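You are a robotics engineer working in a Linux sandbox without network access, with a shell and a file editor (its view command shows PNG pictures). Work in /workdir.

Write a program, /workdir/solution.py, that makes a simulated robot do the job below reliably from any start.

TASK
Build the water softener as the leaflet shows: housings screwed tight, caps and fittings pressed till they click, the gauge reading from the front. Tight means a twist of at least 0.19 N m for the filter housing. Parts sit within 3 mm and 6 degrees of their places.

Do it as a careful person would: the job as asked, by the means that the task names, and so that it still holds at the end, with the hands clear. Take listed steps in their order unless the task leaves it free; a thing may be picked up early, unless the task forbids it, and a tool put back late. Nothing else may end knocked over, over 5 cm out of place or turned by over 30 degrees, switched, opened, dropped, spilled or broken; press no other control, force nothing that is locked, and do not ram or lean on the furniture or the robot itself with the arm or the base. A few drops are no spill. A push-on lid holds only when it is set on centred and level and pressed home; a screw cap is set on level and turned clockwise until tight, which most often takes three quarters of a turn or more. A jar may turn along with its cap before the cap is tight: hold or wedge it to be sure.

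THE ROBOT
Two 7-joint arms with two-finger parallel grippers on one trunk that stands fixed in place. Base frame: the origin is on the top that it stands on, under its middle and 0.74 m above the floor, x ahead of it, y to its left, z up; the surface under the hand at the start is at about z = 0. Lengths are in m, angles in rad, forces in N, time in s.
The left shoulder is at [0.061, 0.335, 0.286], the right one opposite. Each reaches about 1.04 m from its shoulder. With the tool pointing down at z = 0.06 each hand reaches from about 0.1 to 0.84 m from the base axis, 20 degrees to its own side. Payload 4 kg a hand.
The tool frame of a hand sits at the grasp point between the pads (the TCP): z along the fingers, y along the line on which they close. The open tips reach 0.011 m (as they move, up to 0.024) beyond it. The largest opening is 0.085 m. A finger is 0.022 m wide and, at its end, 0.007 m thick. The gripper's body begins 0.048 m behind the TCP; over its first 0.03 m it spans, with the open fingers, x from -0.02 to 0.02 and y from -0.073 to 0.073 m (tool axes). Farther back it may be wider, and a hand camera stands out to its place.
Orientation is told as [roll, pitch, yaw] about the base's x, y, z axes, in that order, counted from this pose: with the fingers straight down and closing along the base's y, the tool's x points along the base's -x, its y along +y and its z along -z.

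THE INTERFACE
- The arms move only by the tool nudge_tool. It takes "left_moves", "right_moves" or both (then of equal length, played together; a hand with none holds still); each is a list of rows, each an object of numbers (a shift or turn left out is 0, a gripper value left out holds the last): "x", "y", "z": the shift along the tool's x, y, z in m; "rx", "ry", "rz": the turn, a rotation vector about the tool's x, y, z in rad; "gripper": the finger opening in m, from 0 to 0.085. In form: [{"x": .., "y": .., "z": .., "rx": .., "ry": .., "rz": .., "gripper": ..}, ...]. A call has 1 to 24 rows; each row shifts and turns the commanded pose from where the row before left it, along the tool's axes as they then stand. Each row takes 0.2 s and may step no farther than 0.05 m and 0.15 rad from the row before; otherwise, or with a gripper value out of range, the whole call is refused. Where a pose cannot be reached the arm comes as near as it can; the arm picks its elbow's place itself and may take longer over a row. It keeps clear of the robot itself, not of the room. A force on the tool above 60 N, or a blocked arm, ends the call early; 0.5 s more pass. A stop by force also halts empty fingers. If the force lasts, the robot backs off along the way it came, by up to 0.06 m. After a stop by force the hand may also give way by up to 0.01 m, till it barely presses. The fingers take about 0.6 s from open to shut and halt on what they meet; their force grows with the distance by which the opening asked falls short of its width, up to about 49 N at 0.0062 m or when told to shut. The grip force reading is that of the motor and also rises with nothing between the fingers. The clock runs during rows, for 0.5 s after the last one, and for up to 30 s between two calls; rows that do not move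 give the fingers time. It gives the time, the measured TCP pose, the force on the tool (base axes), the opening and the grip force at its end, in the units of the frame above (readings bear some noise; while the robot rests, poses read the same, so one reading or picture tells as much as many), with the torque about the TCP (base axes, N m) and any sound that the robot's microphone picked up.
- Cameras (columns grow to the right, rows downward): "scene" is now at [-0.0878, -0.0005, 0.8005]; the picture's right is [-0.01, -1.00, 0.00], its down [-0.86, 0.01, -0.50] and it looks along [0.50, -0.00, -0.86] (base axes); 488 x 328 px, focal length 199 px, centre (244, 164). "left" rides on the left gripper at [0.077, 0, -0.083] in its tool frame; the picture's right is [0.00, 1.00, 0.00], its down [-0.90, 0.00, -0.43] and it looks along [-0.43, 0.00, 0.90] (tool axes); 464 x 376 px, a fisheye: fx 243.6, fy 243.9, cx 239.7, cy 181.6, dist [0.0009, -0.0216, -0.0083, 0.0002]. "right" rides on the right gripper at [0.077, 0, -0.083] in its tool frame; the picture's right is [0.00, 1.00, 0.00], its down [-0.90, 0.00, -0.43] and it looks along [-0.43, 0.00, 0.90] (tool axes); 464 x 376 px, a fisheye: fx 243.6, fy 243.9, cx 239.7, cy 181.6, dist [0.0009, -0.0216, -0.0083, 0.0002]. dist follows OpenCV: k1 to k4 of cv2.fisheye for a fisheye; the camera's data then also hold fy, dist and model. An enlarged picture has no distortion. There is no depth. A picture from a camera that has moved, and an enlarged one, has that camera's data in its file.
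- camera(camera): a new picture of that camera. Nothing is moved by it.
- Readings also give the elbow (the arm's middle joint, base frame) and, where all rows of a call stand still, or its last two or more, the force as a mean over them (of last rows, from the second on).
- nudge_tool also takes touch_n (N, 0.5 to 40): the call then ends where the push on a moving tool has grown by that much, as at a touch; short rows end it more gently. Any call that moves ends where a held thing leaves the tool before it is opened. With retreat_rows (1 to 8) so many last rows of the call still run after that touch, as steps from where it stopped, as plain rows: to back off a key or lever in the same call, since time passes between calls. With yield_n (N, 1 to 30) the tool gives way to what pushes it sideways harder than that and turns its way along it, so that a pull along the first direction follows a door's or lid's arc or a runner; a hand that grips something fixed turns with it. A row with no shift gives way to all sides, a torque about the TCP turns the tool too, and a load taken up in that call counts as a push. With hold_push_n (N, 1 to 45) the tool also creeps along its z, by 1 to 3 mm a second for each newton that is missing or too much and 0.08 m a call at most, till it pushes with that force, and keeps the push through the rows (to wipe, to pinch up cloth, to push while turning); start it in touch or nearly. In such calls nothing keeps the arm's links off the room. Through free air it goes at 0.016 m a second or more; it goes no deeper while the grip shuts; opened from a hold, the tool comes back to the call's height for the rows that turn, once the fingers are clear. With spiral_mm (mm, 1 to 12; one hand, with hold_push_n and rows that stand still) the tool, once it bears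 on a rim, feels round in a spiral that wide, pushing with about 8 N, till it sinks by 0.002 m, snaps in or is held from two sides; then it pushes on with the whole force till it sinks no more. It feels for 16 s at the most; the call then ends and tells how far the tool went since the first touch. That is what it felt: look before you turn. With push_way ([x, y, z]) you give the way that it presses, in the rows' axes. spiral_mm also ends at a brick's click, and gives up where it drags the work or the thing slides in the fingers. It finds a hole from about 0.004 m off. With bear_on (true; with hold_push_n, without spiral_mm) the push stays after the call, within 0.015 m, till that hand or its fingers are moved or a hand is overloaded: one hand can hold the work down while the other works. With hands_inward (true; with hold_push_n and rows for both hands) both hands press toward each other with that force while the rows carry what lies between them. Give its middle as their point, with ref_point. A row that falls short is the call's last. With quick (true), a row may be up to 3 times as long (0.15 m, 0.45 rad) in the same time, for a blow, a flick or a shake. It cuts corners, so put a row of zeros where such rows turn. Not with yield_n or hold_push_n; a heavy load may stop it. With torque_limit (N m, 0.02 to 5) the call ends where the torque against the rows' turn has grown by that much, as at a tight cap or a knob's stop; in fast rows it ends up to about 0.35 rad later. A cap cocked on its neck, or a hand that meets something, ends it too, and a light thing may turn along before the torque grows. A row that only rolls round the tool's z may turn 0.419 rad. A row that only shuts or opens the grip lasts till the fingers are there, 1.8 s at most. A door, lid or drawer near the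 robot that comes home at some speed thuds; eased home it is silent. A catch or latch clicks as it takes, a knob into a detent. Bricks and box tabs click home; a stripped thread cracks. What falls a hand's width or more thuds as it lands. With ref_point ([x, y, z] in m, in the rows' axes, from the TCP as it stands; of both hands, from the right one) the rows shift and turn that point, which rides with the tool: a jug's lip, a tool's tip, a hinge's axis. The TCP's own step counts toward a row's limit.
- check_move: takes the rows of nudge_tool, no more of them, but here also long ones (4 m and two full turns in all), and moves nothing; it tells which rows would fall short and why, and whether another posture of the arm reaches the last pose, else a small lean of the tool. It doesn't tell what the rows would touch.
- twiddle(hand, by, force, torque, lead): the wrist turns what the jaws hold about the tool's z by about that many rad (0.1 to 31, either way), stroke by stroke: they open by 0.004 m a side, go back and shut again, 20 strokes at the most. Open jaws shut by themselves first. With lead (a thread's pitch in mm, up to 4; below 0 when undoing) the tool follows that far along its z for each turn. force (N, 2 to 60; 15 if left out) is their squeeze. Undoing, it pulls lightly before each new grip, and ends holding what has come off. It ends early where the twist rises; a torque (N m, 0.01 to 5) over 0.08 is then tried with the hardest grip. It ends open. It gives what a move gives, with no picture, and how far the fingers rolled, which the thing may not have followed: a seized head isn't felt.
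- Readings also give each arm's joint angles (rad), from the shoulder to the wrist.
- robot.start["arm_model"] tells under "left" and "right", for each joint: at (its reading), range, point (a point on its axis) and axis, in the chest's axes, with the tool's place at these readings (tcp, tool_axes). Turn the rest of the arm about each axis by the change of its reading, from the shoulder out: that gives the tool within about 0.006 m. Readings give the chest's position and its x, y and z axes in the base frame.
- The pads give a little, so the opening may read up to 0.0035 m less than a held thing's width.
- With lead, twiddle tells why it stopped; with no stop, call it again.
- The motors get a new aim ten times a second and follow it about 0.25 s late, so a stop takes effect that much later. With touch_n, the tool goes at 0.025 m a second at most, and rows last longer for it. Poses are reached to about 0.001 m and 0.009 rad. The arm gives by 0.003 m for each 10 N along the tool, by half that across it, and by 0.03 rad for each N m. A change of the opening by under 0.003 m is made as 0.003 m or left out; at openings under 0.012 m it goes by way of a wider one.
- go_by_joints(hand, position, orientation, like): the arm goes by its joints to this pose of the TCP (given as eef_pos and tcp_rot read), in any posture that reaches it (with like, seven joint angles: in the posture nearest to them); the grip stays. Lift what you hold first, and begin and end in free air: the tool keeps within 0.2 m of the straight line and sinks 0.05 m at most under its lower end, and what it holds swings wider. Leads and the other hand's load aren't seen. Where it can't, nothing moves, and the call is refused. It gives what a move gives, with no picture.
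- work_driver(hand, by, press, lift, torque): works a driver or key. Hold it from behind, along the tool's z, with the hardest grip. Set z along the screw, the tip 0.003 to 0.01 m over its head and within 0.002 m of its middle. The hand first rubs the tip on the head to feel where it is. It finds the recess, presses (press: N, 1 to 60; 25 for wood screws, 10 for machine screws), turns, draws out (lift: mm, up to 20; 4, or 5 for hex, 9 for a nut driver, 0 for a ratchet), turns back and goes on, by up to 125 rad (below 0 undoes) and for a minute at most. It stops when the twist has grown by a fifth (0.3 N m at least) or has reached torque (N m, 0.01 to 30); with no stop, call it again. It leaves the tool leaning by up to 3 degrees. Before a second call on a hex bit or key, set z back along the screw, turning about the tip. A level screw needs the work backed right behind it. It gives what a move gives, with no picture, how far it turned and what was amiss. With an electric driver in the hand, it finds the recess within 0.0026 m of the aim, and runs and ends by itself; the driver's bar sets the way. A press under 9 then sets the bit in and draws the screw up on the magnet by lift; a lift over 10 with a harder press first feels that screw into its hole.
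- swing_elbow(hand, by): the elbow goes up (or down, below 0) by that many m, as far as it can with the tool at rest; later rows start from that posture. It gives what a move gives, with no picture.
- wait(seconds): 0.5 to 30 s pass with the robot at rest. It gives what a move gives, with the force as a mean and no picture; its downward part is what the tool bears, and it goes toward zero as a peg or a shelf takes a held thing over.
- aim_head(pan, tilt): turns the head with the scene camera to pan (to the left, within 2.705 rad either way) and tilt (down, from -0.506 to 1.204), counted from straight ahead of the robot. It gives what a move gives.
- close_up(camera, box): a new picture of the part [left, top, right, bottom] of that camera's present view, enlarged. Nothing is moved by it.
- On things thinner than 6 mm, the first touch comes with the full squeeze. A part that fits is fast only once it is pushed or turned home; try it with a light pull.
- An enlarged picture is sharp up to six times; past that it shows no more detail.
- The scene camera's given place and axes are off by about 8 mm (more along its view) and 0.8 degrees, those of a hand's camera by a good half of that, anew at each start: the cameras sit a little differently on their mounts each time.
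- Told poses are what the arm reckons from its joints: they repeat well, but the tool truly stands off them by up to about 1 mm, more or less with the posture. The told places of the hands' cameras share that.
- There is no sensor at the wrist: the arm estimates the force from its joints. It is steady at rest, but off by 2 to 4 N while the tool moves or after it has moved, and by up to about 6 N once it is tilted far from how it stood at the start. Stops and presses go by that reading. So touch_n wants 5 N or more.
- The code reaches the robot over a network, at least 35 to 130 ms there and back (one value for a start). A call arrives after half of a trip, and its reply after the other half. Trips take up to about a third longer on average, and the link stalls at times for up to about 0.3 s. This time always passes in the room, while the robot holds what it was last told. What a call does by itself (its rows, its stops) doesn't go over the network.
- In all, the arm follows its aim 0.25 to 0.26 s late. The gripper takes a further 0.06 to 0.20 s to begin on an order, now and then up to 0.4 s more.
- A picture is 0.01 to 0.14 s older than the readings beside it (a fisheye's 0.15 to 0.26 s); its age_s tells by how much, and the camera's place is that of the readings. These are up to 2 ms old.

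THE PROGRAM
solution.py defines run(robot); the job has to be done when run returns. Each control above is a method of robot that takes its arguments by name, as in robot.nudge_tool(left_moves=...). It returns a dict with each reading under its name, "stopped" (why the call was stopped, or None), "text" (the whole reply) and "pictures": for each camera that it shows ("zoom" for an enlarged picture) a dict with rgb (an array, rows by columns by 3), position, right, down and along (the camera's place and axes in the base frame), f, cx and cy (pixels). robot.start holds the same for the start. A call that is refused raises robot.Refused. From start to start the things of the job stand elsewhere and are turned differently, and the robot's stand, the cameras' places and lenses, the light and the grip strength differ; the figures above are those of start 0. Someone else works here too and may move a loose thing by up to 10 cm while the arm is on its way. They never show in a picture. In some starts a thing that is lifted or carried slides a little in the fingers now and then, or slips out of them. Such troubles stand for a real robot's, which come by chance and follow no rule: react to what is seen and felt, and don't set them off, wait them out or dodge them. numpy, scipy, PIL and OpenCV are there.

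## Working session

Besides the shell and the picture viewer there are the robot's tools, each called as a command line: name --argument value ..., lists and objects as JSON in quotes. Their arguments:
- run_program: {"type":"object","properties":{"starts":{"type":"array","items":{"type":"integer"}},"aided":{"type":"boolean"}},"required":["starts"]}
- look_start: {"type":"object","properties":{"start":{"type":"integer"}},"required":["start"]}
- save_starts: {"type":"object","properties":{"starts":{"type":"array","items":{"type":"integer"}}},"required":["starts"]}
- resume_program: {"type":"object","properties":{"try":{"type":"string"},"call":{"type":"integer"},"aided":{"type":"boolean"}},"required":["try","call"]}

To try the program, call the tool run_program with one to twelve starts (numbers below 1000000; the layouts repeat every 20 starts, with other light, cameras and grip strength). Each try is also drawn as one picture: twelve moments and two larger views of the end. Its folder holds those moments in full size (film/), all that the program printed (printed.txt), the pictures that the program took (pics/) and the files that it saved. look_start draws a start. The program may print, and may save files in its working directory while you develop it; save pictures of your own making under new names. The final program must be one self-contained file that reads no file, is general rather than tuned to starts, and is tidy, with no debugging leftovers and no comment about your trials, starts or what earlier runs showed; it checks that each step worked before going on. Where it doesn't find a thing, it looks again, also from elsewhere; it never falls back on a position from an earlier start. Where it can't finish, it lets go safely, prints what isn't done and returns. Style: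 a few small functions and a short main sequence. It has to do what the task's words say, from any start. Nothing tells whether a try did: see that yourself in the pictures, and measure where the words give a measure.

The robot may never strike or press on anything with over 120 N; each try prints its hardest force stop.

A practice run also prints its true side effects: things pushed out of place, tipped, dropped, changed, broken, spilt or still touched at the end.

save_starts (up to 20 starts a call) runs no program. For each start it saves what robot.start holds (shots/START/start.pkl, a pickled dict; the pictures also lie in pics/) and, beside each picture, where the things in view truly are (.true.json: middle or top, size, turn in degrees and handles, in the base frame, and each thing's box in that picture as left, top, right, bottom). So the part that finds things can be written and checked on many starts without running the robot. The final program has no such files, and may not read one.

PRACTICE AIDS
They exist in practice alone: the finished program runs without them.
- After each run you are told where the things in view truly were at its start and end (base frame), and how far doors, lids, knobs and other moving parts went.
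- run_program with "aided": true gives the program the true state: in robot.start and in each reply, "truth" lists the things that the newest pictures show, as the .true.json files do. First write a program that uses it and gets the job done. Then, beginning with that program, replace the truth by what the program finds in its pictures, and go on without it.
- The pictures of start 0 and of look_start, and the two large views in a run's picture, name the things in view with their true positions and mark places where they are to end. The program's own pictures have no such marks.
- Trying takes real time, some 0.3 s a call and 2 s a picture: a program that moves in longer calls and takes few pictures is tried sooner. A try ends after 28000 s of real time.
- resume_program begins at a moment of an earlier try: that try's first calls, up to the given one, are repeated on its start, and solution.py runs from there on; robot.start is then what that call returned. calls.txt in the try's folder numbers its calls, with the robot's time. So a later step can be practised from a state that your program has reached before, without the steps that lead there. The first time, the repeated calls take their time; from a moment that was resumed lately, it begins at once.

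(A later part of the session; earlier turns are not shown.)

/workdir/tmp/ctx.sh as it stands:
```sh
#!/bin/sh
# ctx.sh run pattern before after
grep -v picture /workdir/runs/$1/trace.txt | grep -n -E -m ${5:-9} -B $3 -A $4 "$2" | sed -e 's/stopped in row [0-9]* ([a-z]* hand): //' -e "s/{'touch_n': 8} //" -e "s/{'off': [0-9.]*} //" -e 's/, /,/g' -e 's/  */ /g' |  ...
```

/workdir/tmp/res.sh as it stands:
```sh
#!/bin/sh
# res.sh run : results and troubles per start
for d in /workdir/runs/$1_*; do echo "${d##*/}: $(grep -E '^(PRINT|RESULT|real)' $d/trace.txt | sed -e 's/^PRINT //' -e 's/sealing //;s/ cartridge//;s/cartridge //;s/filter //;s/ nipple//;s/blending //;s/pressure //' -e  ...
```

run_program --starts '[103,120,121,122,124,125,128,129,130,132,135,139]' --aided true

```text
start 103: the program ran to its end; ended at 1358 s after 692 calls; force stops 0; side effects: none; picture: runs/035_start103/film.png
truly, at the start (base frame, m): softener base middle [0.444, 0.158, 0.043], turned 48.0 degrees; sealing ring middle [0.552, 0.389, 0.009], turned -135.0 degrees; sediment cartridge middle [0.643, 0.297, 0.041], turned -135.0 degrees; sealing ring middle [0.605, 0.442, 0.009], turned -135.0 degrees; resin cartridge middle [0.697, 0.35, 0.041], turned -135.0 degrees; sealing ring middle [0.658, 0.495, 0.009], turned -135.0 degrees; carbon cartridge middle [0.75, 0.403, 0.041], turned -135.0 degrees; cartridge cap middle [0.595, 0.345, 0.011], turned -135.0 degrees; filter housing middle [0.224, -0.099, 0.06], turned -133.0 degrees; cartridge cap middle [0.648, 0.398, 0.011], turned -135.0 degrees; filter housing middle [0.169, -0.173, 0.06], turned -133.0 degrees; cartridge cap middle [0.701, 0.451, 0.011], turned -135.0 degrees; filter housing middle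 [0.277, -0.182, 0.06], turned -133.0 degrees; inlet nipple middle [0.185, 0.216, 0.009], turned -100.0 degrees; outlet nipple middle [0.108, -0.033, 0.013], turned 48.0 degrees; pressure gauge middle [0.09, -0.111, 0.015], turned -133.0 degrees
truly, at the end (base frame, m): softener base middle [0.444, 0.158, 0.043], turned 48.0 degrees; sealing ring middle [0.363, 0.11, 0.051], turned -151.0 degrees; sediment cartridge middle [0.362, 0.11, 0.092], turned -162.0 degrees; resin cartridge middle [0.424, 0.177, 0.092], turned -162.0 degrees; carbon cartridge middle [0.484, 0.243, 0.092], turned -167.0 degrees; cartridge cap middle [0.362, 0.11, 0.128], turned -147.0 degrees; filter housing middle [0.363, 0.11, 0.09], turned -134.0 degrees; cartridge cap middle [0.424, 0.177, 0.128], turned -132.0 degrees; filter housing middle [0.484, 0.243, 0.09], turned -11.0 degrees; cartridge cap middle [0.484, 0.243, 0.128], turned -93.0 degrees; filter housing middle [0.424, 0.177, 0.09], turned -113.0 degrees; inlet nipple middle [0.399, 0.044, 0.056], turned 152.0 degrees; outlet nipple middle [0.554, 0.214, 0.056], turned -73.0 degrees; pressure gauge middle [0.449, 0.099, 0.045], turned 48.0 degrees; blending knob middle [0.503, 0.158, 0.044], turned 109.0 degrees; leaflet middle [0.572, -0.038, 0.133], turned -136.0 degrees
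The water softener is built.

start 120: the program ran to its end; ended at 1354 s after 674 calls; force stops 0; side effects: none; picture: runs/035_start120/film.png
truly, at the start (base frame, m): softener base middle [0.409, -0.153, 0.043], turned 131.0 degrees; sealing ring middle [0.177, -0.014, 0.009], turned -45.0 degrees; sediment cartridge middle [0.269, 0.078, 0.041], turned -45.0 degrees; sealing ring middle [0.124, 0.039, 0.009], turned -45.0 degrees; resin cartridge middle [0.216, 0.131, 0.041], turned -45.0 degrees; sealing ring middle [0.071, 0.092, 0.009], turned -45.0 degrees; carbon cartridge middle [0.163, 0.184, 0.041], turned -45.0 degrees; cartridge cap middle [0.221, 0.03, 0.011], turned -45.0 degrees; filter housing middle [0.662, -0.309, 0.06], turned -49.0 degrees; cartridge cap middle [0.168, 0.083, 0.011], turned -45.0 degrees; filter housing middle [0.73, -0.372, 0.06], turned -49.0 degrees; cartridge cap middle [0.115, 0.136, 0.011], turned -45.0 degrees; filter housing middle [0.75, -0.265, 0.06], turned -49.0 degrees; inlet nipple middle [0.398, -0.375, 0.009], turned -60.0 degrees; outlet nipple middle [0.458, -0.426, 0.009], turned 97.0 degrees; pressure gauge middle [0.66, -0.443, 0.015], turned -49.0 degrees
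truly, at the end (base frame, m): softener base middle [0.408, -0.153, 0.043], turned 129.0 degrees; sealing ring middle [0.443, -0.241, 0.051], turned -127.0 degrees; sediment cartridge middle [0.443, -0.24, 0.092], turned -141.0 degrees; sealing ring middle [0.387, -0.17, 0.051], turned -126.0 degrees; resin cartridge middle [0.386, -0.17, 0.092], turned -81.0 degrees; sealing ring middle [0.33, -0.101, 0.051], turned -106.0 degrees; carbon cartridge middle [0.33, -0.1, 0.092], turned -141.0 degrees; cartridge cap middle [0.443, -0.24, 0.128], turned 54.0 degrees; filter housing middle [0.443, -0.241, 0.09], turned -40.0 degrees; cartridge cap middle [0.386, -0.17, 0.128], turned 9.0 degrees; filter housing middle [0.33, -0.1, 0.09], turned 5.0 degrees; cartridge cap middle [0.33, -0.1, 0.128], turned 24.0 degrees; filter housing middle [0.386, -0.17, 0.09], turned 21.0 degrees; inlet nipple middle [0.514, -0.216, 0.056], turned 174.0 degrees; outlet nipple middle [0.37, -0.036, 0.056], turned -142.0 degrees; pressure gauge middle [0.467, -0.157, 0.045], turned 129.0 degrees
The water softener is built.

start 121: the program ran to its end; ended at 1219 s after 604 calls; force stops 0; side effects: none; picture: runs/035_start121/film.png
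truly, at the start (base frame, m): softener base middle [0.345, 0.15, 0.043], turned -90.0 degrees; sealing ring middle [0.265, 0.415, 0.009], turned -90.0 degrees; sediment cartridge middle [0.395, 0.415, 0.041], turned -90.0 degrees; sealing ring middle [0.265, 0.49, 0.009], turned -90.0 degrees; resin cartridge middle [0.395, 0.49, 0.041], turned -90.0 degrees; sealing ring middle [0.265, 0.565, 0.009], turned -90.0 degrees; carbon cartridge middle [0.395, 0.565, 0.041], turned -90.0 degrees; cartridge cap middle [0.327, 0.415, 0.011], turned -90.0 degrees; filter housing middle [0.412, -0.162, 0.06], turned -87.0 degrees; cartridge cap middle [0.327, 0.49, 0.011], turned -90.0 degrees; filter housing middle [0.428, -0.253, 0.06], turned -87.0 degrees; cartridge cap middle [0.327, 0.565, 0.011], turned -90.0 degrees; filter housing middle [0.509, -0.181, 0.06], turned -87.0 degrees; inlet nipple middle [0.161, -0.01, 0.009], turned 118.0 degrees; outlet nipple middle [0.227, 0.043, 0.009], turned 39.0 degrees; pressure gauge middle [0.328, -0.267, 0.015], turned -87.0 degrees
truly, at the end (base frame, m): softener base middle [0.344, 0.15, 0.043], turned -91.0 degrees; sediment cartridge middle [0.373, 0.24, 0.092], turned -153.0 degrees; resin cartridge middle [0.372, 0.15, 0.092], turned -151.0 degrees; carbon cartridge middle [0.369, 0.06, 0.092], turned 179.0 degrees; cartridge cap middle [0.373, 0.24, 0.128], turned -93.0 degrees; filter housing middle [0.373, 0.239, 0.09], turned 19.0 degrees; cartridge cap middle [0.372, 0.15, 0.128], turned -91.0 degrees; filter housing middle [0.37, 0.059, 0.09], turned -72.0 degrees; cartridge cap middle [0.369, 0.06, 0.128], turned -136.0 degrees; filter housing middle [0.372, 0.149, 0.09], turned -11.0 degrees; inlet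 nipple middle [0.303, 0.266, 0.056], turned -123.0 degrees; outlet nipple middle [0.298, 0.036, 0.056], turned 179.0 degrees; pressure gauge middle [0.301, 0.191, 0.045], turned -91.0 degrees; blending knob middle [0.3, 0.111, 0.044], turned -45.0 degrees; leaflet middle [0.582, 0.141, 0.133], turned -90.0 degrees; parts tray middle [0.375, 0.49, 0.006], turned -90.0 degrees
The water softener is built.

start 122: the program ran to its end; ended at 1339 s after 642 calls; force stops 0; side effects: none; picture: runs/035_start122/film.png
truly, at the start (base frame, m): softener base middle [0.433, -0.192, 0.043], turned -175.0 degrees; sealing ring middle [0.177, -0.014, 0.009], turned -45.0 degrees; sediment cartridge middle [0.269, 0.078, 0.041], turned -45.0 degrees; sealing ring middle [0.124, 0.039, 0.009], turned -45.0 degrees; resin cartridge middle [0.216, 0.131, 0.041], turned -45.0 degrees; sealing ring middle [0.071, 0.092, 0.009], turned -45.0 degrees; carbon cartridge middle [0.163, 0.184, 0.041], turned -45.0 degrees; cartridge cap middle [0.221, 0.03, 0.011], turned -45.0 degrees; filter housing middle [0.685, -0.311, 0.06], turned -48.0 degrees; cartridge cap middle [0.168, 0.083, 0.011], turned -45.0 degrees; filter housing middle [0.754, -0.373, 0.06], turned -48.0 degrees; cartridge cap middle [0.115, 0.136, 0.011], turned -45.0 degrees; filter housing middle [0.773, -0.266, 0.06], turned -48.0 degrees; inlet nipple middle [0.47, -0.479, 0.009], turned -19.0 degrees; outlet nipple middle [0.523, -0.454, 0.009], turned -176.0 degrees; pressure gauge middle [0.684, -0.445, 0.015], turned -48.0 degrees
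truly, at the end (base frame, m): softener base middle [0.433, -0.191, 0.043], turned -176.0 degrees; sealing ring middle [0.525, -0.213, 0.051], turned -116.0 degrees; sediment cartridge middle [0.524, -0.212, 0.092], turned -131.0 degrees; sealing ring middle [0.435, -0.219, 0.051], turned -131.0 degrees; resin cartridge middle [0.435, -0.219, 0.092], turned -146.0 degrees; sealing ring middle [0.346, -0.225, 0.051], turned -40.0 degrees; carbon cartridge middle [0.346, -0.225, 0.092], turned 34.0 degrees; cartridge cap middle [0.524, -0.212, 0.128], turned 34.0 degrees; filter housing middle [0.525, -0.212, 0.09], turned -59.0 degrees; cartridge cap middle [0.435, -0.219, 0.128], turned -131.0 degrees; filter housing middle [0.345, -0.225, 0.09], turned -74.0 degrees; cartridge cap middle [0.346, -0.225, 0.128], turned 34.0 degrees; filter housing middle [0.435, -0.219, 0.09], turned -58.0 degrees; inlet nipple middle [0.545, -0.14, 0.056], turned -99.0 degrees; outlet nipple middle [0.315, -0.156, 0.056], turned 19.0 degrees; pressure gauge middle [0.47, -0.145, 0.045], turned -175.0 degrees
The water softener is built.

start 124: the program ran to its end; ended at 1299 s after 655 calls; force stops 0; side effects: none; picture: runs/035_start124/film.png
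truly, at the start (base frame, m): softener base middle [0.352, -0.143, 0.043], turned 139.0 degrees; sealing ring middle [0.177, -0.014, 0.009], turned -45.0 degrees; sediment cartridge middle [0.269, 0.078, 0.041], turned -45.0 degrees; sealing ring middle [0.124, 0.039, 0.009], turned -45.0 degrees; resin cartridge middle [0.216, 0.131, 0.041], turned -45.0 degrees; sealing ring middle [0.071, 0.092, 0.009], turned -45.0 degrees; carbon cartridge middle [0.163, 0.184, 0.041], turned -45.0 degrees; cartridge cap middle [0.221, 0.03, 0.011], turned -45.0 degrees; filter housing middle [0.628, -0.326, 0.06], turned -44.0 degrees; cartridge cap middle [0.168, 0.083, 0.011], turned -45.0 degrees; filter housing middle [0.701, -0.383, 0.06], turned -44.0 degrees; cartridge cap middle [0.115, 0.136, 0.011], turned -45.0 degrees; filter housing middle [0.712, -0.276, 0.06], turned -44.0 degrees; inlet nipple middle [0.589, -0.472, 0.013], turned -44.0 degrees; outlet nipple middle [0.453, -0.34, 0.009], turned -8.0 degrees; pressure gauge middle [0.637, -0.46, 0.015], turned -44.0 degrees
truly, at the end (base frame, m): softener base middle [0.351, -0.143, 0.043], turned 139.0 degrees; sealing ring middle [0.401, -0.224, 0.051], turned -56.0 degrees; sediment cartridge middle [0.401, -0.223, 0.092], turned -131.0 degrees; sealing ring middle [0.333, -0.165, 0.051], turned -131.0 degrees; resin cartridge middle [0.333, -0.164, 0.092], turned -71.0 degrees; sealing ring middle [0.265, -0.105, 0.051], turned -41.0 degrees; carbon cartridge middle [0.265, -0.105, 0.092], turned 4.0 degrees; cartridge cap middle [0.401, -0.223, 0.128], turned 19.0 degrees; filter housing middle [0.4, -0.224, 0.09], turned -23.0 degrees; cartridge cap middle [0.333, -0.164, 0.128], turned 19.0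 degrees; filter housing middle [0.265, -0.105, 0.09], turned 19.0 degrees; cartridge cap middle [0.265, -0.105, 0.128], turned 19.0 degrees; filter housing middle [0.332, -0.164, 0.09], turned 21.0 degrees; inlet nipple middle [0.466, -0.186, 0.056], turned 154.0 degrees; outlet nipple middle [0.293, -0.035, 0.056], turned -148.0 degrees; pressure gauge middle [0.409, -0.137, 0.045], turned 139.0 degrees
The water softener is built.

start 125: the program ran to its end; ended at 1249 s after 643 calls; force stops 0; side effects: none; picture: runs/035_start125/film.png
truly, at the start (base frame, m): softener base middle [0.394, -0.177, 0.043], turned -37.0 degrees; sealing ring middle [0.177, -0.014, 0.009], turned -45.0 degrees; sediment cartridge middle [0.269, 0.078, 0.041], turned -45.0 degrees; sealing ring middle [0.124, 0.039, 0.009], turned -45.0 degrees; resin cartridge middle [0.216, 0.131, 0.041], turned -45.0 degrees; sealing ring middle [0.071, 0.092, 0.009], turned -45.0 degrees; carbon cartridge middle [0.163, 0.184, 0.041], turned -45.0 degrees; cartridge cap middle [0.221, 0.03, 0.011], turned -45.0 degrees; filter housing middle [0.626, -0.322, 0.06], turned -45.0 degrees; cartridge cap middle [0.168, 0.083, 0.011], turned -45.0 degrees; filter housing middle [0.698, -0.38, 0.06], turned -45.0 degrees; cartridge cap middle [0.115, 0.136, 0.011], turned -45.0 degrees; filter housing middle [0.711, -0.272, 0.06], turned -45.0 degrees; inlet nipple middle [0.392, -0.37, 0.009], turned -164.0 degrees; outlet nipple middle [0.564, -0.417, 0.013], turned -90.0 degrees; pressure gauge middle [0.633, -0.456, 0.015], turned -45.0 degrees
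truly, at the end (base frame, m): softener base middle [0.394, -0.177, 0.043], turned -38.0 degrees; sealing ring middle [0.341, -0.099, 0.051], turned -98.0 degrees; sediment cartridge middle [0.341, -0.1, 0.092], turned -83.0 degrees; sealing ring middle [0.411, -0.154, 0.051], turned -129.0 degrees; resin cartridge middle [0.412, -0.155, 0.092], turned -68.0 degrees; sealing ring middle [0.482, -0.21, 0.051], turned -38.0 degrees; carbon cartridge middle [0.483, -0.21, 0.092], turned -83.0 degrees; cartridge cap middle [0.341, -0.1, 0.128], turned -28.0 degrees; filter housing middle [0.341, -0.099, 0.09], turned -34.0 degrees; cartridge cap middle [0.412, -0.155, 0.128], turned -52.0 degrees; filter housing middle [0.482, -0.21, 0.09], turned 8.0 degrees; cartridge cap middle [0.483, -0.21, 0.128], turned -53.0 degrees; filter housing middle [0.411, -0.155, 0.09], turned -62.0 degrees; inlet nipple middle [0.277, -0.139, 0.056], turned -143.0 degrees; outlet nipple middle [0.458, -0.282, 0.056], turned 21.0 degrees; pressure gauge middle [0.336, -0.186, 0.045], turned -38.0 degrees
The water softener is built.

start 128: the program ran to its end; ended at 1332 s after 636 calls; force stops 0; side effects: none; picture: runs/035_start128/film.png
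truly, at the start (base frame, m): softener base middle [0.33, 0.085, 0.043], turned 3.0 degrees; sealing ring middle [0.265, 0.315, 0.009], turned -90.0 degrees; sediment cartridge middle [0.395, 0.315, 0.041], turned -90.0 degrees; sealing ring middle [0.265, 0.39, 0.009], turned -90.0 degrees; resin cartridge middle [0.395, 0.39, 0.041], turned -90.0 degrees; sealing ring middle [0.265, 0.465, 0.009], turned -90.0 degrees; carbon cartridge middle [0.395, 0.465, 0.041], turned -90.0 degrees; cartridge cap middle [0.327, 0.315, 0.011], turned -90.0 degrees; filter housing middle [0.376, -0.253, 0.06], turned -82.0 degrees; cartridge cap middle [0.327, 0.39, 0.011], turned -90.0 degrees; filter housing middle [0.399, -0.342, 0.06], turned -82.0 degrees; cartridge cap middle [0.327, 0.465, 0.011], turned -90.0 degrees; filter housing middle [0.473, -0.264, 0.06], turned -82.0 degrees; inlet nipple middle [0.231, -0.124, 0.009], turned 3.0 degrees; outlet nipple middle [0.305, -0.254, 0.013], turned 169.0 degrees; pressure gauge middle [0.301, -0.364, 0.015], turned -82.0 degrees
truly, at the end (base frame, m): softener base middle [0.33, 0.086, 0.043], turned 3.0 degrees; sealing ring middle [0.238, 0.109, 0.051], turned -80.0 degrees; sediment cartridge middle [0.238, 0.109, 0.092], turned -179.0 degrees; sealing ring middle [0.329, 0.114, 0.051], turned -88.0 degrees; resin cartridge middle [0.329, 0.114, 0.092], turned -163.0 degrees; carbon cartridge middle [0.418, 0.118, 0.092], turned 168.0 degrees; cartridge cap middle [0.238, 0.109, 0.128], turned -119.0 degrees; filter housing middle [0.239, 0.11, 0.09], turned -63.0 degrees; cartridge cap middle [0.329, 0.114, 0.128], turned -132.0 degrees; filter housing middle [0.418, 0.118, 0.09], turned -33.0 degrees; cartridge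 cap middle [0.418, 0.118, 0.128], turned -163.0 degrees; filter housing middle [0.328, 0.114, 0.09], turned -34.0 degrees; inlet nipple middle [0.217, 0.038, 0.056], turned 93.0 degrees; outlet nipple middle [0.447, 0.048, 0.056], turned 2.0 degrees; pressure gauge middle [0.292, 0.041, 0.045], turned 3.0 degrees; blending knob middle [0.372, 0.045, 0.044], turned -73.0 degrees
The water softener is built.

start 129: the program ran to its end; ended at 1345 s after 666 calls; force stops 0; side effects: none; picture: runs/035_start129/film.png
truly, at the start (base frame, m): softener base middle [0.27, 0.13, 0.043], turned -12.0 degrees; sealing ring middle [0.215, 0.315, 0.009], turned -90.0 degrees; sediment cartridge middle [0.345, 0.315, 0.041], turned -90.0 degrees; sealing ring middle [0.215, 0.39, 0.009], turned -90.0 degrees; resin cartridge middle [0.345, 0.39, 0.041], turned -90.0 degrees; sealing ring middle [0.215, 0.465, 0.009], turned -90.0 degrees; carbon cartridge middle [0.345, 0.465, 0.041], turned -90.0 degrees; cartridge cap middle [0.277, 0.315, 0.011], turned -90.0 degrees; filter housing middle [0.352, -0.25, 0.06], turned -95.0 degrees; cartridge cap middle [0.277, 0.39, 0.011], turned -90.0 degrees; filter housing middle [0.354, -0.342, 0.06], turned -95.0 degrees; cartridge cap middle [0.277, 0.465, 0.011], turned -90.0 degrees; filter housing middle [0.445, -0.282, 0.06], turned -95.0 degrees; inlet nipple middle [0.184, -0.092, 0.009], turned 54.0 degrees; outlet nipple middle [0.131, -0.169, 0.009], turned -143.0 degrees; pressure gauge middle [0.254, -0.342, 0.015], turned -95.0 degrees
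truly, at the end (base frame, m): softener base middle [0.268, 0.131, 0.043], turned -12.0 degrees; sediment cartridge middle [0.186, 0.177, 0.092], turned 168.0 degrees; sealing ring middle [0.274, 0.158, 0.051], turned -102.0 degrees; resin cartridge middle [0.274, 0.158, 0.092], turned -177.0 degrees; sealing ring middle [0.362, 0.14, 0.051], turned -72.0 degrees; carbon cartridge middle [0.362, 0.139, 0.092], turned -177.0 degrees; cartridge cap middle [0.186, 0.177, 0.128], turned -81.0 degrees; filter housing middle [0.186, 0.177, 0.09], turned -64.0 degrees; cartridge cap middle [0.274, 0.158, 0.128], turned -87.0 degrees; filter housing middle [0.362, 0.139, 0.09], turned -85.0 degrees; cartridge cap middle [0.362, 0.139, 0.128], turned -72.0 degrees; filter housing middle [0.274, 0.158, 0.09], turned -30.0 degrees; inlet nipple middle [0.147, 0.113, 0.056], turned 93.0 degrees; outlet nipple middle [0.372, 0.065, 0.056], turned 151.0 degrees; pressure gauge middle [0.22, 0.097, 0.045], turned -12.0 degrees; blending knob middle [0.299, 0.08, 0.044], turned -143.0 degrees
The water softener is built.

start 130: the program ran to its end; ended at 1229 s after 617 calls; force stops 0; side effects: none; picture: runs/035_start130/film.png
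truly, at the start (base frame, m): softener base middle [0.366, 0.121, 0.043], turned -43.0 degrees; sealing ring middle [0.315, 0.365, 0.009], turned -90.0 degrees; sediment cartridge middle [0.445, 0.365, 0.041], turned -90.0 degrees; sealing ring middle [0.315, 0.44, 0.009], turned -90.0 degrees; resin cartridge middle [0.445, 0.44, 0.041], turned -90.0 degrees; sealing ring middle [0.315, 0.515, 0.009], turned -90.0 degrees; carbon cartridge middle [0.445, 0.515, 0.041], turned -90.0 degrees; cartridge cap middle [0.377, 0.365, 0.011], turned -90.0 degrees; filter housing middle [0.425, -0.195, 0.06], turned -83.0 degrees; cartridge cap middle [0.377, 0.44, 0.011], turned -90.0 degrees; filter housing middle [0.447, -0.285, 0.06], turned -83.0 degrees; cartridge cap middle [0.377, 0.515, 0.011], turned -90.0 degrees; filter housing middle [0.523, -0.208, 0.06], turned -83.0 degrees; inlet nipple middle [0.175, -0.14, 0.009], turned -146.0 degrees; outlet nipple middle [0.217, -0.072, 0.009], turned 11.0 degrees; pressure gauge middle [0.349, -0.306, 0.015], turned -83.0 degrees
truly, at the end (base frame, m): softener base middle [0.366, 0.122, 0.043], turned -43.0 degrees; sealing ring middle [0.319, 0.203, 0.051], turned -103.0 degrees; sediment cartridge middle [0.319, 0.203, 0.092], turned -133.0 degrees; sealing ring middle [0.385, 0.143, 0.051], turned -103.0 degrees; resin cartridge middle [0.384, 0.142, 0.092], turned -133.0 degrees; carbon cartridge middle [0.45, 0.081, 0.092], turned -133.0 degrees; cartridge cap middle [0.319, 0.203, 0.128], turned -148.0 degrees; filter housing middle [0.319, 0.203, 0.09], turned 8.0 degrees; cartridge cap middle [0.384, 0.142, 0.128], turned -103.0 degrees; filter housing middle [0.451, 0.081, 0.09], turned -64.0 degrees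; cartridge cap middle [0.45, 0.081, 0.128], turned 152.0 degrees; filter housing middle [0.385, 0.142, 0.09], turned -3.0 degrees; inlet nipple middle [0.253, 0.168, 0.056], turned -116.0 degrees; outlet nipple middle [0.421, 0.012, 0.056], turned -133.0 degrees; pressure gauge middle [0.308, 0.117, 0.045], turned -42.0 degrees; blending knob middle [0.366, 0.063, 0.044], turned -84.0 degrees
The water softener is built.

start 132: the program ran to its end; ended at 1582 s after 770 calls; force stops 0; side effects: none; picture: runs/035_start132/film.png
truly, at the start (base frame, m): softener base middle [0.178, 0.063, 0.043], turned -99.0 degrees; sealing ring middle [0.165, 0.315, 0.009], turned -90.0 degrees; sediment cartridge middle [0.295, 0.315, 0.041], turned -90.0 degrees; sealing ring middle [0.165, 0.39, 0.009], turned -90.0 degrees; resin cartridge middle [0.295, 0.39, 0.041], turned -90.0 degrees; sealing ring middle [0.165, 0.465, 0.009], turned -90.0 degrees; carbon cartridge middle [0.295, 0.465, 0.041], turned -90.0 degrees; cartridge cap middle [0.227, 0.315, 0.011], turned -90.0 degrees; filter housing middle [0.269, -0.243, 0.06], turned -88.0 degrees; cartridge cap middle [0.227, 0.39, 0.011], turned -90.0 degrees; filter housing middle [0.282, -0.334, 0.06], turned -88.0 degrees; cartridge cap middle [0.227, 0.465, 0.011], turned -90.0 degrees; filter housing middle [0.365, -0.264, 0.06], turned -88.0 degrees; inlet nipple middle [0.114, -0.123, 0.009], turned 59.0 degrees; outlet nipple middle [0.026, -0.184, 0.009], turned -127.0 degrees; pressure gauge middle [0.183, -0.346, 0.015], turned -88.0 degrees
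truly, at the end (base frame, m): softener base middle [0.179, 0.063, 0.043], turned -99.0 degrees; sealing ring middle [0.22, 0.147, 0.051], turned -148.0 degrees; sediment cartridge middle [0.22, 0.147, 0.092], turned -85.0 degrees; resin cartridge middle [0.206, 0.058, 0.092], turned -100.0 degrees; sealing ring middle [0.193, -0.03, 0.051], turned -99.0 degrees; carbon cartridge middle [0.193, -0.03, 0.092], turned 95.0 degrees; cartridge cap middle [0.22, 0.147, 0.128], turned -85.0 degrees; filter housing middle [0.221, 0.147, 0.09], turned -65.0 degrees; cartridge cap middle [0.206, 0.058, 0.128], turned -70.0 degrees; filter housing middle [0.193, -0.031, 0.09], turned -49.0 degrees; cartridge cap middle [0.193, -0.03, 0.128], turned -69.0 degrees; filter housing middle [0.207, 0.058, 0.09], turned 10.0 degrees; inlet nipple middle [0.155, 0.183, 0.056], turned -162.0 degrees; outlet nipple middle [0.118, -0.044, 0.056], turned -76.0 degrees; pressure gauge middle [0.143, 0.109, 0.045], turned -99.0 degrees; blending knob middle [0.13, 0.03, 0.044], turned -24.0 degrees
The water softener is built.

start 135: the program ran to its end; ended at 1475 s after 776 calls; force stops 0; side effects: none; picture: runs/035_start135/film.png
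truly, at the start (base frame, m): softener base middle [0.209, 0.033, 0.043], turned -112.0 degrees; sealing ring middle [0.165, 0.315, 0.009], turned -90.0 degrees; sediment cartridge middle [0.295, 0.315, 0.041], turned -90.0 degrees; sealing ring middle [0.165, 0.39, 0.009], turned -90.0 degrees; resin cartridge middle [0.295, 0.39, 0.041], turned -90.0 degrees; sealing ring middle [0.165, 0.465, 0.009], turned -90.0 degrees; carbon cartridge middle [0.295, 0.465, 0.041], turned -90.0 degrees; cartridge cap middle [0.227, 0.315, 0.011], turned -90.0 degrees; filter housing middle [0.265, -0.22, 0.06], turned -90.0 degrees; cartridge cap middle [0.227, 0.39, 0.011], turned -90.0 degrees; filter housing middle [0.275, -0.312, 0.06], turned -90.0 degrees; cartridge cap middle [0.227, 0.465, 0.011], turned -90.0 degrees; filter housing middle [0.36, -0.245, 0.06], turned -90.0 degrees; inlet nipple middle [0.048, -0.241, 0.009], turned -38.0 degrees; outlet nipple middle [0.199, -0.222, 0.013], turned 28.0 degrees; pressure gauge middle [0.175, -0.32, 0.015], turned -90.0 degrees
truly, at the end (base frame, m): softener base middle [0.21, 0.032, 0.043], turned -113.0 degrees; sediment cartridge middle [0.271, 0.104, 0.092], turned -83.0 degrees; sealing ring middle [0.236, 0.021, 0.051], turned -120.0 degrees; resin cartridge middle [0.235, 0.021, 0.092], turned -112.0 degrees; sealing ring middle [0.201, -0.062, 0.051], turned -114.0 degrees; carbon cartridge middle [0.201, -0.062, 0.092], turned 82.0 degrees; cartridge cap middle [0.271, 0.104, 0.128], turned -83.0 degrees; filter housing middle [0.271, 0.103, 0.09], turned -53.0 degrees; cartridge cap middle [0.235, 0.021, 0.128], turned -83.0 degrees; filter housing middle [0.201, -0.062, 0.09], turned -38.0 degrees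; cartridge cap middle [0.201, -0.062, 0.128], turned -68.0 degrees; filter housing middle [0.236, 0.021, 0.09], turned -4.0 degrees; inlet nipple middle [0.216, 0.154, 0.056], turned -115.0 degrees; outlet nipple middle [0.125, -0.057, 0.056], turned 174.0 degrees; pressure gauge middle [0.186, 0.085, 0.045], turned -113.0 degrees; blending knob middle [0.155, 0.012, 0.044], turned 36.0 degrees
The water softener is built.

start 139: the program ran to its end; ended at 1314 s after 621 calls; force stops 0; side effects: none; picture: runs/035_start139/film.png
truly, at the start (base frame, m): softener base middle [0.209, 0.064, 0.043], turned -95.0 degrees; sealing ring middle [0.214, 0.317, 0.009], turned -90.0 degrees; sediment cartridge middle [0.344, 0.318, 0.041], turned -90.0 degrees; sealing ring middle [0.213, 0.392, 0.009], turned -90.0 degrees; resin cartridge middle [0.343, 0.393, 0.041], turned -90.0 degrees; sealing ring middle [0.213, 0.467, 0.009], turned -90.0 degrees; carbon cartridge middle [0.343, 0.468, 0.041], turned -90.0 degrees; cartridge cap middle [0.276, 0.318, 0.011], turned -90.0 degrees; filter housing middle [0.315, -0.22, 0.06], turned -90.0 degrees; cartridge cap middle [0.275, 0.393, 0.011], turned -90.0 degrees; filter housing middle [0.325, -0.312, 0.06], turned -90.0 degrees; cartridge cap middle [0.275, 0.468, 0.011], turned -90.0 degrees; filter housing middle [0.41, -0.245, 0.06], turned -90.0 degrees; inlet nipple middle [0.091, -0.08, 0.009], turned 102.0 degrees; outlet nipple middle [0.203, -0.243, 0.013], turned 124.0 degrees; pressure gauge middle [0.225, -0.32, 0.015], turned -90.0 degrees
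truly, at the end (base frame, m): softener base middle [0.209, 0.064, 0.043], turned -95.0 degrees; sediment cartridge middle [0.244, 0.151, 0.092], turned -175.0 degrees; resin cartridge middle [0.237, 0.062, 0.092], turned 179.0 degrees; sealing ring middle [0.229, -0.028, 0.051], turned -94.0 degrees; carbon cartridge middle [0.229, -0.028, 0.092], turned 100.0 degrees; cartridge cap middle [0.244, 0.151, 0.128], turned -81.0 degrees; filter housing middle [0.244, 0.151, 0.09], turned -63.0 degrees; filter housing middle [0.229, -0.028, 0.09], turned -63.0 degrees; cartridge cap middle [0.229, -0.028, 0.128], turned -80.0 degrees; filter housing middle [0.237, 0.061, 0.09], turned 11.0 degrees; inlet nipple middle [0.176, 0.182, 0.056], turned -159.0 degrees; outlet nipple middle [0.156, -0.047, 0.056], turned 55.0 degrees; pressure gauge middle [0.169, 0.107, 0.045], turned -95.0 degrees; blending knob middle [0.163, 0.027, 0.044], turned 86.0 degrees; tea towel middle [0.134, -0.8, 0.012], its own corners [[-0.009, -0.661, 0.001], [0.009, -0.904, 0.001], [0.262, -0.928, 0.001], [0.259, -0.695, 0.001]], 48% lying open; leaflet middle [0.535, 0.05, 0.133], turned -90.0 degrees
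The water softener is built.
```

```bash
cd /workdir && cp -r src src_035 && tmp/res.sh 035; for d in runs/035_*; do echo -n "${d##*start}:$(grep -c snap $d/trace.txt)/$(grep -c 'torque asked' $d/trace.txt)/$(grep -c REFUSED $d/trace.txt) "; done; echo; grep -h -E "calibrate [0-9]" runs/035_*/trace.txt | awk '{printf "%s/%s ",$2,$3}'
```

```text
035_start103: ring: gone;2 outlet: blocked;BUILT;real 3025 cpu 190;
035_start120: ring: gone;BUILT;real 3195 cpu 192;
035_start121: BUILT;real 2696 cpu 178;
035_start122: outlet: there is no free way for the hand;BUILT;real 3059 cpu 184;
035_start124: housing: SLIP;inlet: noclose;BUILT;real 2933 cpu 194;
035_start125: cap: gone;BUILT;real 2829 cpu 188;
035_start128: cap: gone;BUILT;real 2995 cpu 196;
035_start129: cap: gone;BUILT;real 2940 cpu 192;
035_start130: BUILT;real 2826 cpu 188;
035_start132: ring: gone;BUILT;real 3224 cpu 202;
035_start135: housing: regrasp;3 inlet: there is no free way for the hand;BUILT;real 3308 cpu 200;
035_start139: BUILT;real 3165 cpu 188;
103:7/3/0 120:7/3/0 121:7/3/0 122:7/3/4 124:7/3/0 125:7/3/0 128:7/3/1 129:7/3/0 130:7/3/0 132:7/3/0 135:7/3/12 139:7/3/0 
28/0.21 28/0.22 28/0.21 26/0.17 28/0.17 26/0.22 28/0.21 26/0.23 28/0.22 28/0.26 28/0.21 26/0.19 28/0.22 27/0.23 26/0.19 25/0.21 27/0.25 27/0.17 27/0.20 28/0.21 27/0.21 26/0.24 27/0.20 27/0.20 
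```

View /workdir/runs/035_start103/film.png

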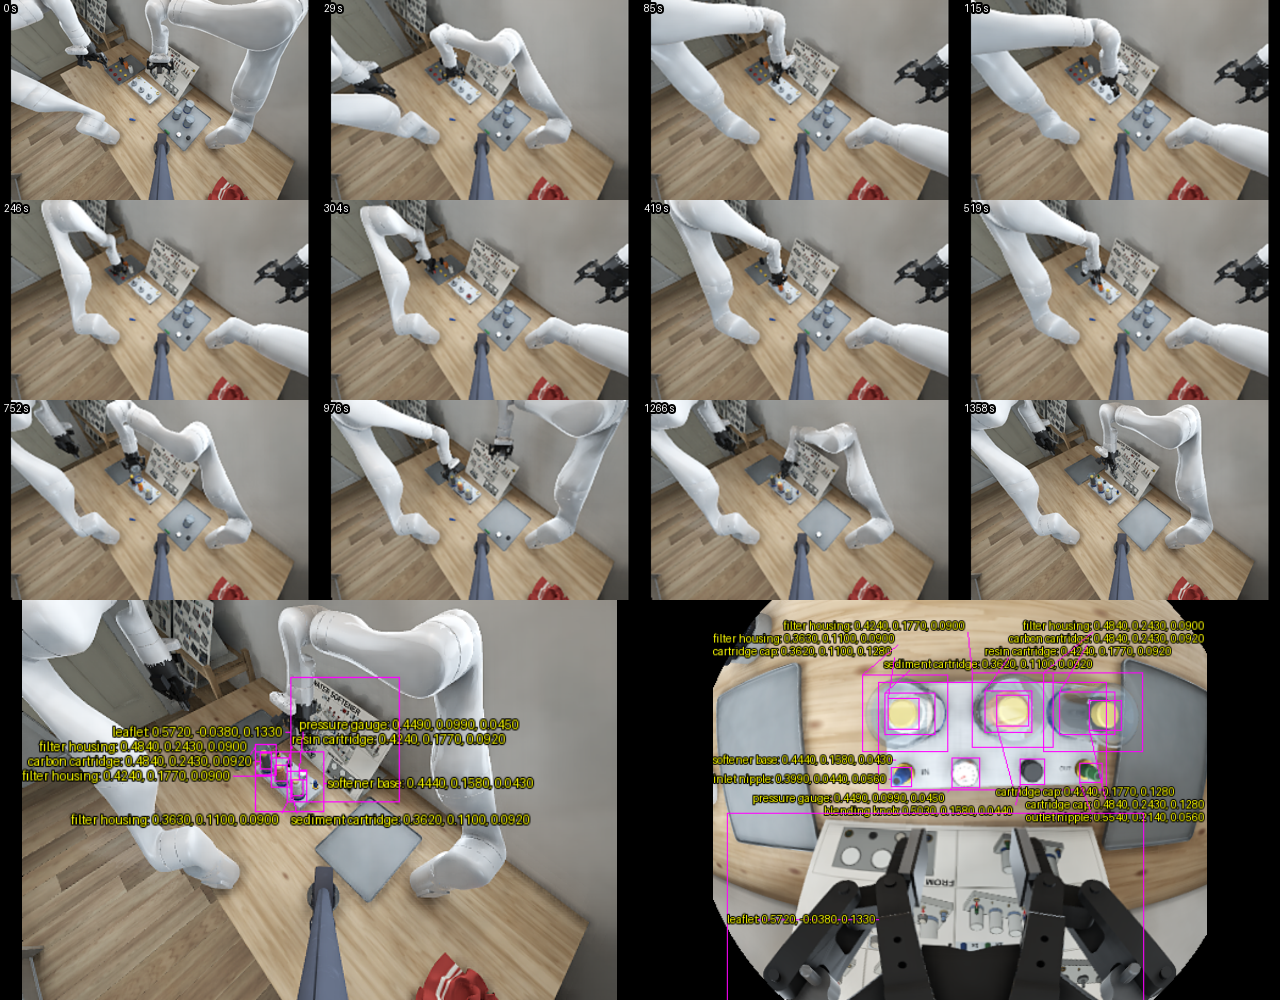

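```bash
cd /workdir/tmp && ls -l --time-style=full-iso ../runs/035_start103/solution.py ../solution.py | cut -c25-80; ./ctx.sh 035_start122 "no free way" 12 12 1 | cut -c1-200; echo; ./ctx.sh 035_start135 "no free way" 10 0 3 | cut -c1-200
```

```text
 81905 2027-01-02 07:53:14.576618996 +0000 ../runs/035_s
 81905 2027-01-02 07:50:29.217484682 +0000 ../solution.p
449- examine outlet nipple 2 0.85 [ 0.5218 -0.4528 0.0085] tilt 90 | err -1.2 1.2 -0.5 true tilt 90
450-518 1140.1 R slide<approach<pick<bring [0.5132,-0.4535,0.0268] [-0.005,0.75,-3.075] F [-0.9,-0.1,-1.0] w 0.0307 0.1 
451-519 1141.2 R grip<pick<bring [0.5133,-0.4535,0.0271] [-0.005,0.75,-3.075] F [-0.9,-0.1,-0.5] w 0.0168 35.6 
452-520 1142.2 R slide<rise<pick<bring [0.5132,-0.4533,0.0578] [-0.005,0.752,-3.073] F [-0.7,0.1,-2.1] w 0.0168 35.1 
453-521 1144.0 R slide<travel<set_down<bring [0.5135,-0.4535,0.1976] [-0.002,0.752,-3.074] F [-0.6,0.4,-1.6] w 0.0168 35.4 
454- REFUSED swing<travel<set_down<bring right {'position': [0.249,-0.262,0.197],'orientation': [0.001,0.25,2.654],'like': [0.71,-0.194,-0.0,2.462,0.325,0.808,-1.416]} it found no way there; nothing m
455-522 1145.3 R slide<travel<travel<set_down [0.5131,-0.4535,0.2476] [-0.004,0.751,-3.075] F [-2.4,0.0,-0.8] w 0.0168 35.5 
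456- REFUSED swing<travel<travel<set_down right {'position': [0.549,-0.346,0.28],'orientation': [-0.115,0.781,2.752],'like': [0.117,0.097,0.0,2.188,1.185,0.261,-1.536]} it found no way there; nothing 
457-523 1146.4 R slide<travel<travel<travel [0.5132,-0.4532,0.2975] [-0.004,0.749,-3.075] F [-0.8,0.0,-1.4] w 0.0168 35.3 
458- REFUSED swing<travel<travel<travel right {'position': [0.618,-0.474,0.349],'orientation': [-0.125,0.963,2.724],'like': [-0.246,0.147,0.0,2.024,1.461,0.016,-1.559]} it found no way there; nothing 
459-524 1147.6 R slide<travel<travel<travel [0.5133,-0.4532,0.3473] [-0.004,0.749,-3.074] F [-0.7,-0.3,-1.0] w 0.0168 35.6 
460- REFUSED swing<travel<travel<travel right {'position': [0.647,-0.461,0.446],'orientation': [-0.356,1.111,2.554],'like': [-0.246,0.083,0.0,1.915,1.632,-0.047,-1.781]} it found no way there; nothing
461:PRINT outlet nipple: there is no free way for the hand
462-525 1148.7 R slide<rise<put_aside<recover [0.5134,-0.4539,0.3763] [-0.004,0.749,-3.074] F [-1.6,-0.4,-1.6] w 0.0168 35.6 
463-526 1151.0 R swing<travel<go<put_aside [0.7141,-0.3766,0.272] [-0.176,0.829,2.969] F [-2.4,-1.1,-0.4] w 0.0168 35.2 
464-527 1154.0 R swing<travel<go<put_aside [0.7625,-0.262,0.0607] [-0.002,0.753,2.878] F [0.6,0.5,-0.2] w 0.0168 35.4 
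465-528 1158.2 R slide<lower<put_aside<recover [0.7629,-0.2618,0.0297] [-0.004,0.753,2.876] F [-0.7,-1.3,-1.5] w 0.0168 35.6 STOP touch 
466-529 1159.4 R grip<release<put_aside<recover [0.7626,-0.2618,0.0293] [-0.004,0.753,2.876] F [-0.5,-1.3,-2.1] w 0.0304 0.0 
467-530 1160.4 R grip<recover [0.7626,-0.2619,0.0292] [-0.004,0.753,2.876] F [-0.5,-1.2,-2.0] w 0.0422 0.1 
468-531 1161.8 R slide<rise<recover [0.7622,-0.2622,0.089] [-0.004,0.753,2.876] F [-1.0,-0.2,-1.8] w 0.0422 0.0 
469-== plan outlet nipple right aside cost 8.7 width 0.017 lean 0.75 0.82 [0.2195 0.0304 0.004 ] cpu 177
470-532 1163.6 R swing<travel<go<approach [0.7624,-0.2623,0.1012] [-0.003,0.754,2.876] F [-0.9,0.4,-1.3] w 0.0422 0.0 
471-533 1164.6 R grip<approach<pick<bring [0.7625,-0.2622,0.1013] [-0.003,0.754,2.876] F [-0.9,0.4,-1.5] w 0.0317 0.0 
472- examine outlet nipple 1 0.88 [ 0.7709 -0.2653 0.0125] tilt 90 | err -2.1 1.7 -0.5 true tilt 90
473-536 1168.9 R slide<approach<pick<bring [0.7624,-0.2634,0.0559] [0.005,0.745,2.882] F [-1.1,0.2,-0.8] w 0.0317 0.1 

443- REFUSED swing<travel<set_down<bring left {'position': [0.356,-0.228,0.221],'orientation': [-0.0,0.819,1.867],'like': [0.978,0.48,0.0,1.897,1.429,-0.218,-1.219]} it found no way there; nothing mov
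444-550 1101.8 L slide<travel<travel<set_down [0.2961,0.0432,0.2712] [-0.389,0.251,2.679] F [0.4,0.4,-0.9] w 0.0168 50.7 
445-551 1104.9 L swing<travel<travel<set_down [0.4509,-0.149,0.3321] [-0.225,0.916,2.351] F [-0.6,2.4,-0.5] w 0.0168 50.9 
446- REFUSED swing<travel<travel<set_down left {'position': [0.356,-0.228,0.271],'orientation': [-0.0,0.819,1.867],'like': [0.978,0.397,0.0,1.829,2.068,-0.246,-1.875]} it found no way there; nothing m
447-552 1106.0 L slide<travel<travel<travel [0.4509,-0.1483,0.3822] [-0.227,0.916,2.349] F [-0.7,2.2,-1.5] w 0.0168 50.9 
448- REFUSED swing<travel<travel<travel left {'position': [0.414,-0.268,0.471],'orientation': [-0.044,1.213,2.078],'like': [1.048,0.267,0.0,1.67,1.857,0.03,-1.851]} it found no way there; nothing move
449-553 1107.0 L slide<travel<travel<travel [0.4508,-0.1486,0.4316] [-0.225,0.916,2.351] F [-1.4,1.3,-1.2] w 0.0168 51.1 
450-554 1109.0 L swing<travel<travel<travel [0.4636,-0.2254,0.5304] [-0.157,1.265,2.232] F [-2.8,2.8,0.1] w 0.0168 50.9 
451-555 1110.8 L swing<travel<travel<travel [0.414,-0.2826,0.5637] [-0.082,1.358,2.016] F [-2.7,1.7,-0.3] w 0.0168 50.8 
452- REFUSED swing<travel<travel<travel left {'position': [0.356,-0.228,0.432],'orientation': [-0.0,0.819,1.867],'like': [0.978,0.244,0.0,1.489,2.777,-0.644,-2.64]} it found no way there; nothing move
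453:PRINT inlet nipple: there is no free way for the hand
454-556 1112.2 L slide<rise<put_aside<recover [0.414,-0.2823,0.5935] [-0.086,1.358,2.014] F [-3.0,1.7,-0.5] w 0.0168 50.9 
455- REFUSED swing<travel<go<put_aside left {'position': [0.345,-0.237,0.064],'orientation': [0.0,0.819,2.652],'like': [1.386,0.878,0.0,1.786,1.729,0.616,-2.471]} it found no way there; nothing moved
456- REFUSED swing<travel<travel<go left {'position': [0.441,-0.294,0.735],'orientation': [-3.078,1.458,-0.742],'like': [1.496,0.302,0.476,1.253,1.712,0.247,-1.823]} it found no way there; nothing mov
457- REFUSED swing<travel<travel<travel left {'position': [0.441,-0.294,0.735],'orientation': [-3.078,1.458,-0.742],'like': [1.496,0.302,0.476,1.253,1.712,0.247,-1.823]} it found no way there; nothing
458- REFUSED swing<travel<travel<travel left {'position': [0.441,-0.294,0.735],'orientation': [-3.078,1.458,-0.742],'like': [1.496,0.302,0.476,1.253,1.712,0.247,-1.823]} it found no way there; nothing
459:PRINT inlet nipple: there is no free way for the hand
460-557 1113.5 L slide<rise<put_aside<recover [0.414,-0.2824,0.6224] [-0.084,1.356,2.016] F [-3.2,2.1,0.3] w 0.0168 50.7 
461-558 1115.0 R swing<travel<make_room<go [0.2463,-0.5657,0.2998] [0.0,-0.004,1.047] F [-0.3,0.7,-0.1] w 0.0577 0.0 
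462- REFUSED swing<travel<go<put_aside left {'position': [0.344,-0.363,0.466],'orientation': [0.324,1.249,2.483],'like': [1.572,0.423,0.408,1.535,1.718,0.139,-2.043]} it found no way there; nothing mo
463- REFUSED swing<travel<travel<go left {'position': [0.458,-0.291,0.693],'orientation': [2.655,1.345,-1.112],'like': [1.246,0.388,0.0,1.324,2.06,0.714,-2.148]} it found no way there; nothing moved
464- REFUSED swing<travel<travel<travel left {'position': [0.458,-0.291,0.693],'orientation': [2.655,1.345,-1.112],'like': [1.246,0.388,0.0,1.324,2.06,0.714,-2.148]} it found no way there; nothing mov
465- REFUSED swing<travel<travel<travel left {'position': [0.458,-0.291,0.693],'orientation': [2.655,1.345,-1.112],'like': [1.246,0.388,0.0,1.324,2.06,0.714,-2.148]} it found no way there; nothing mov
466:PRINT inlet nipple: there is no free way for the hand
```

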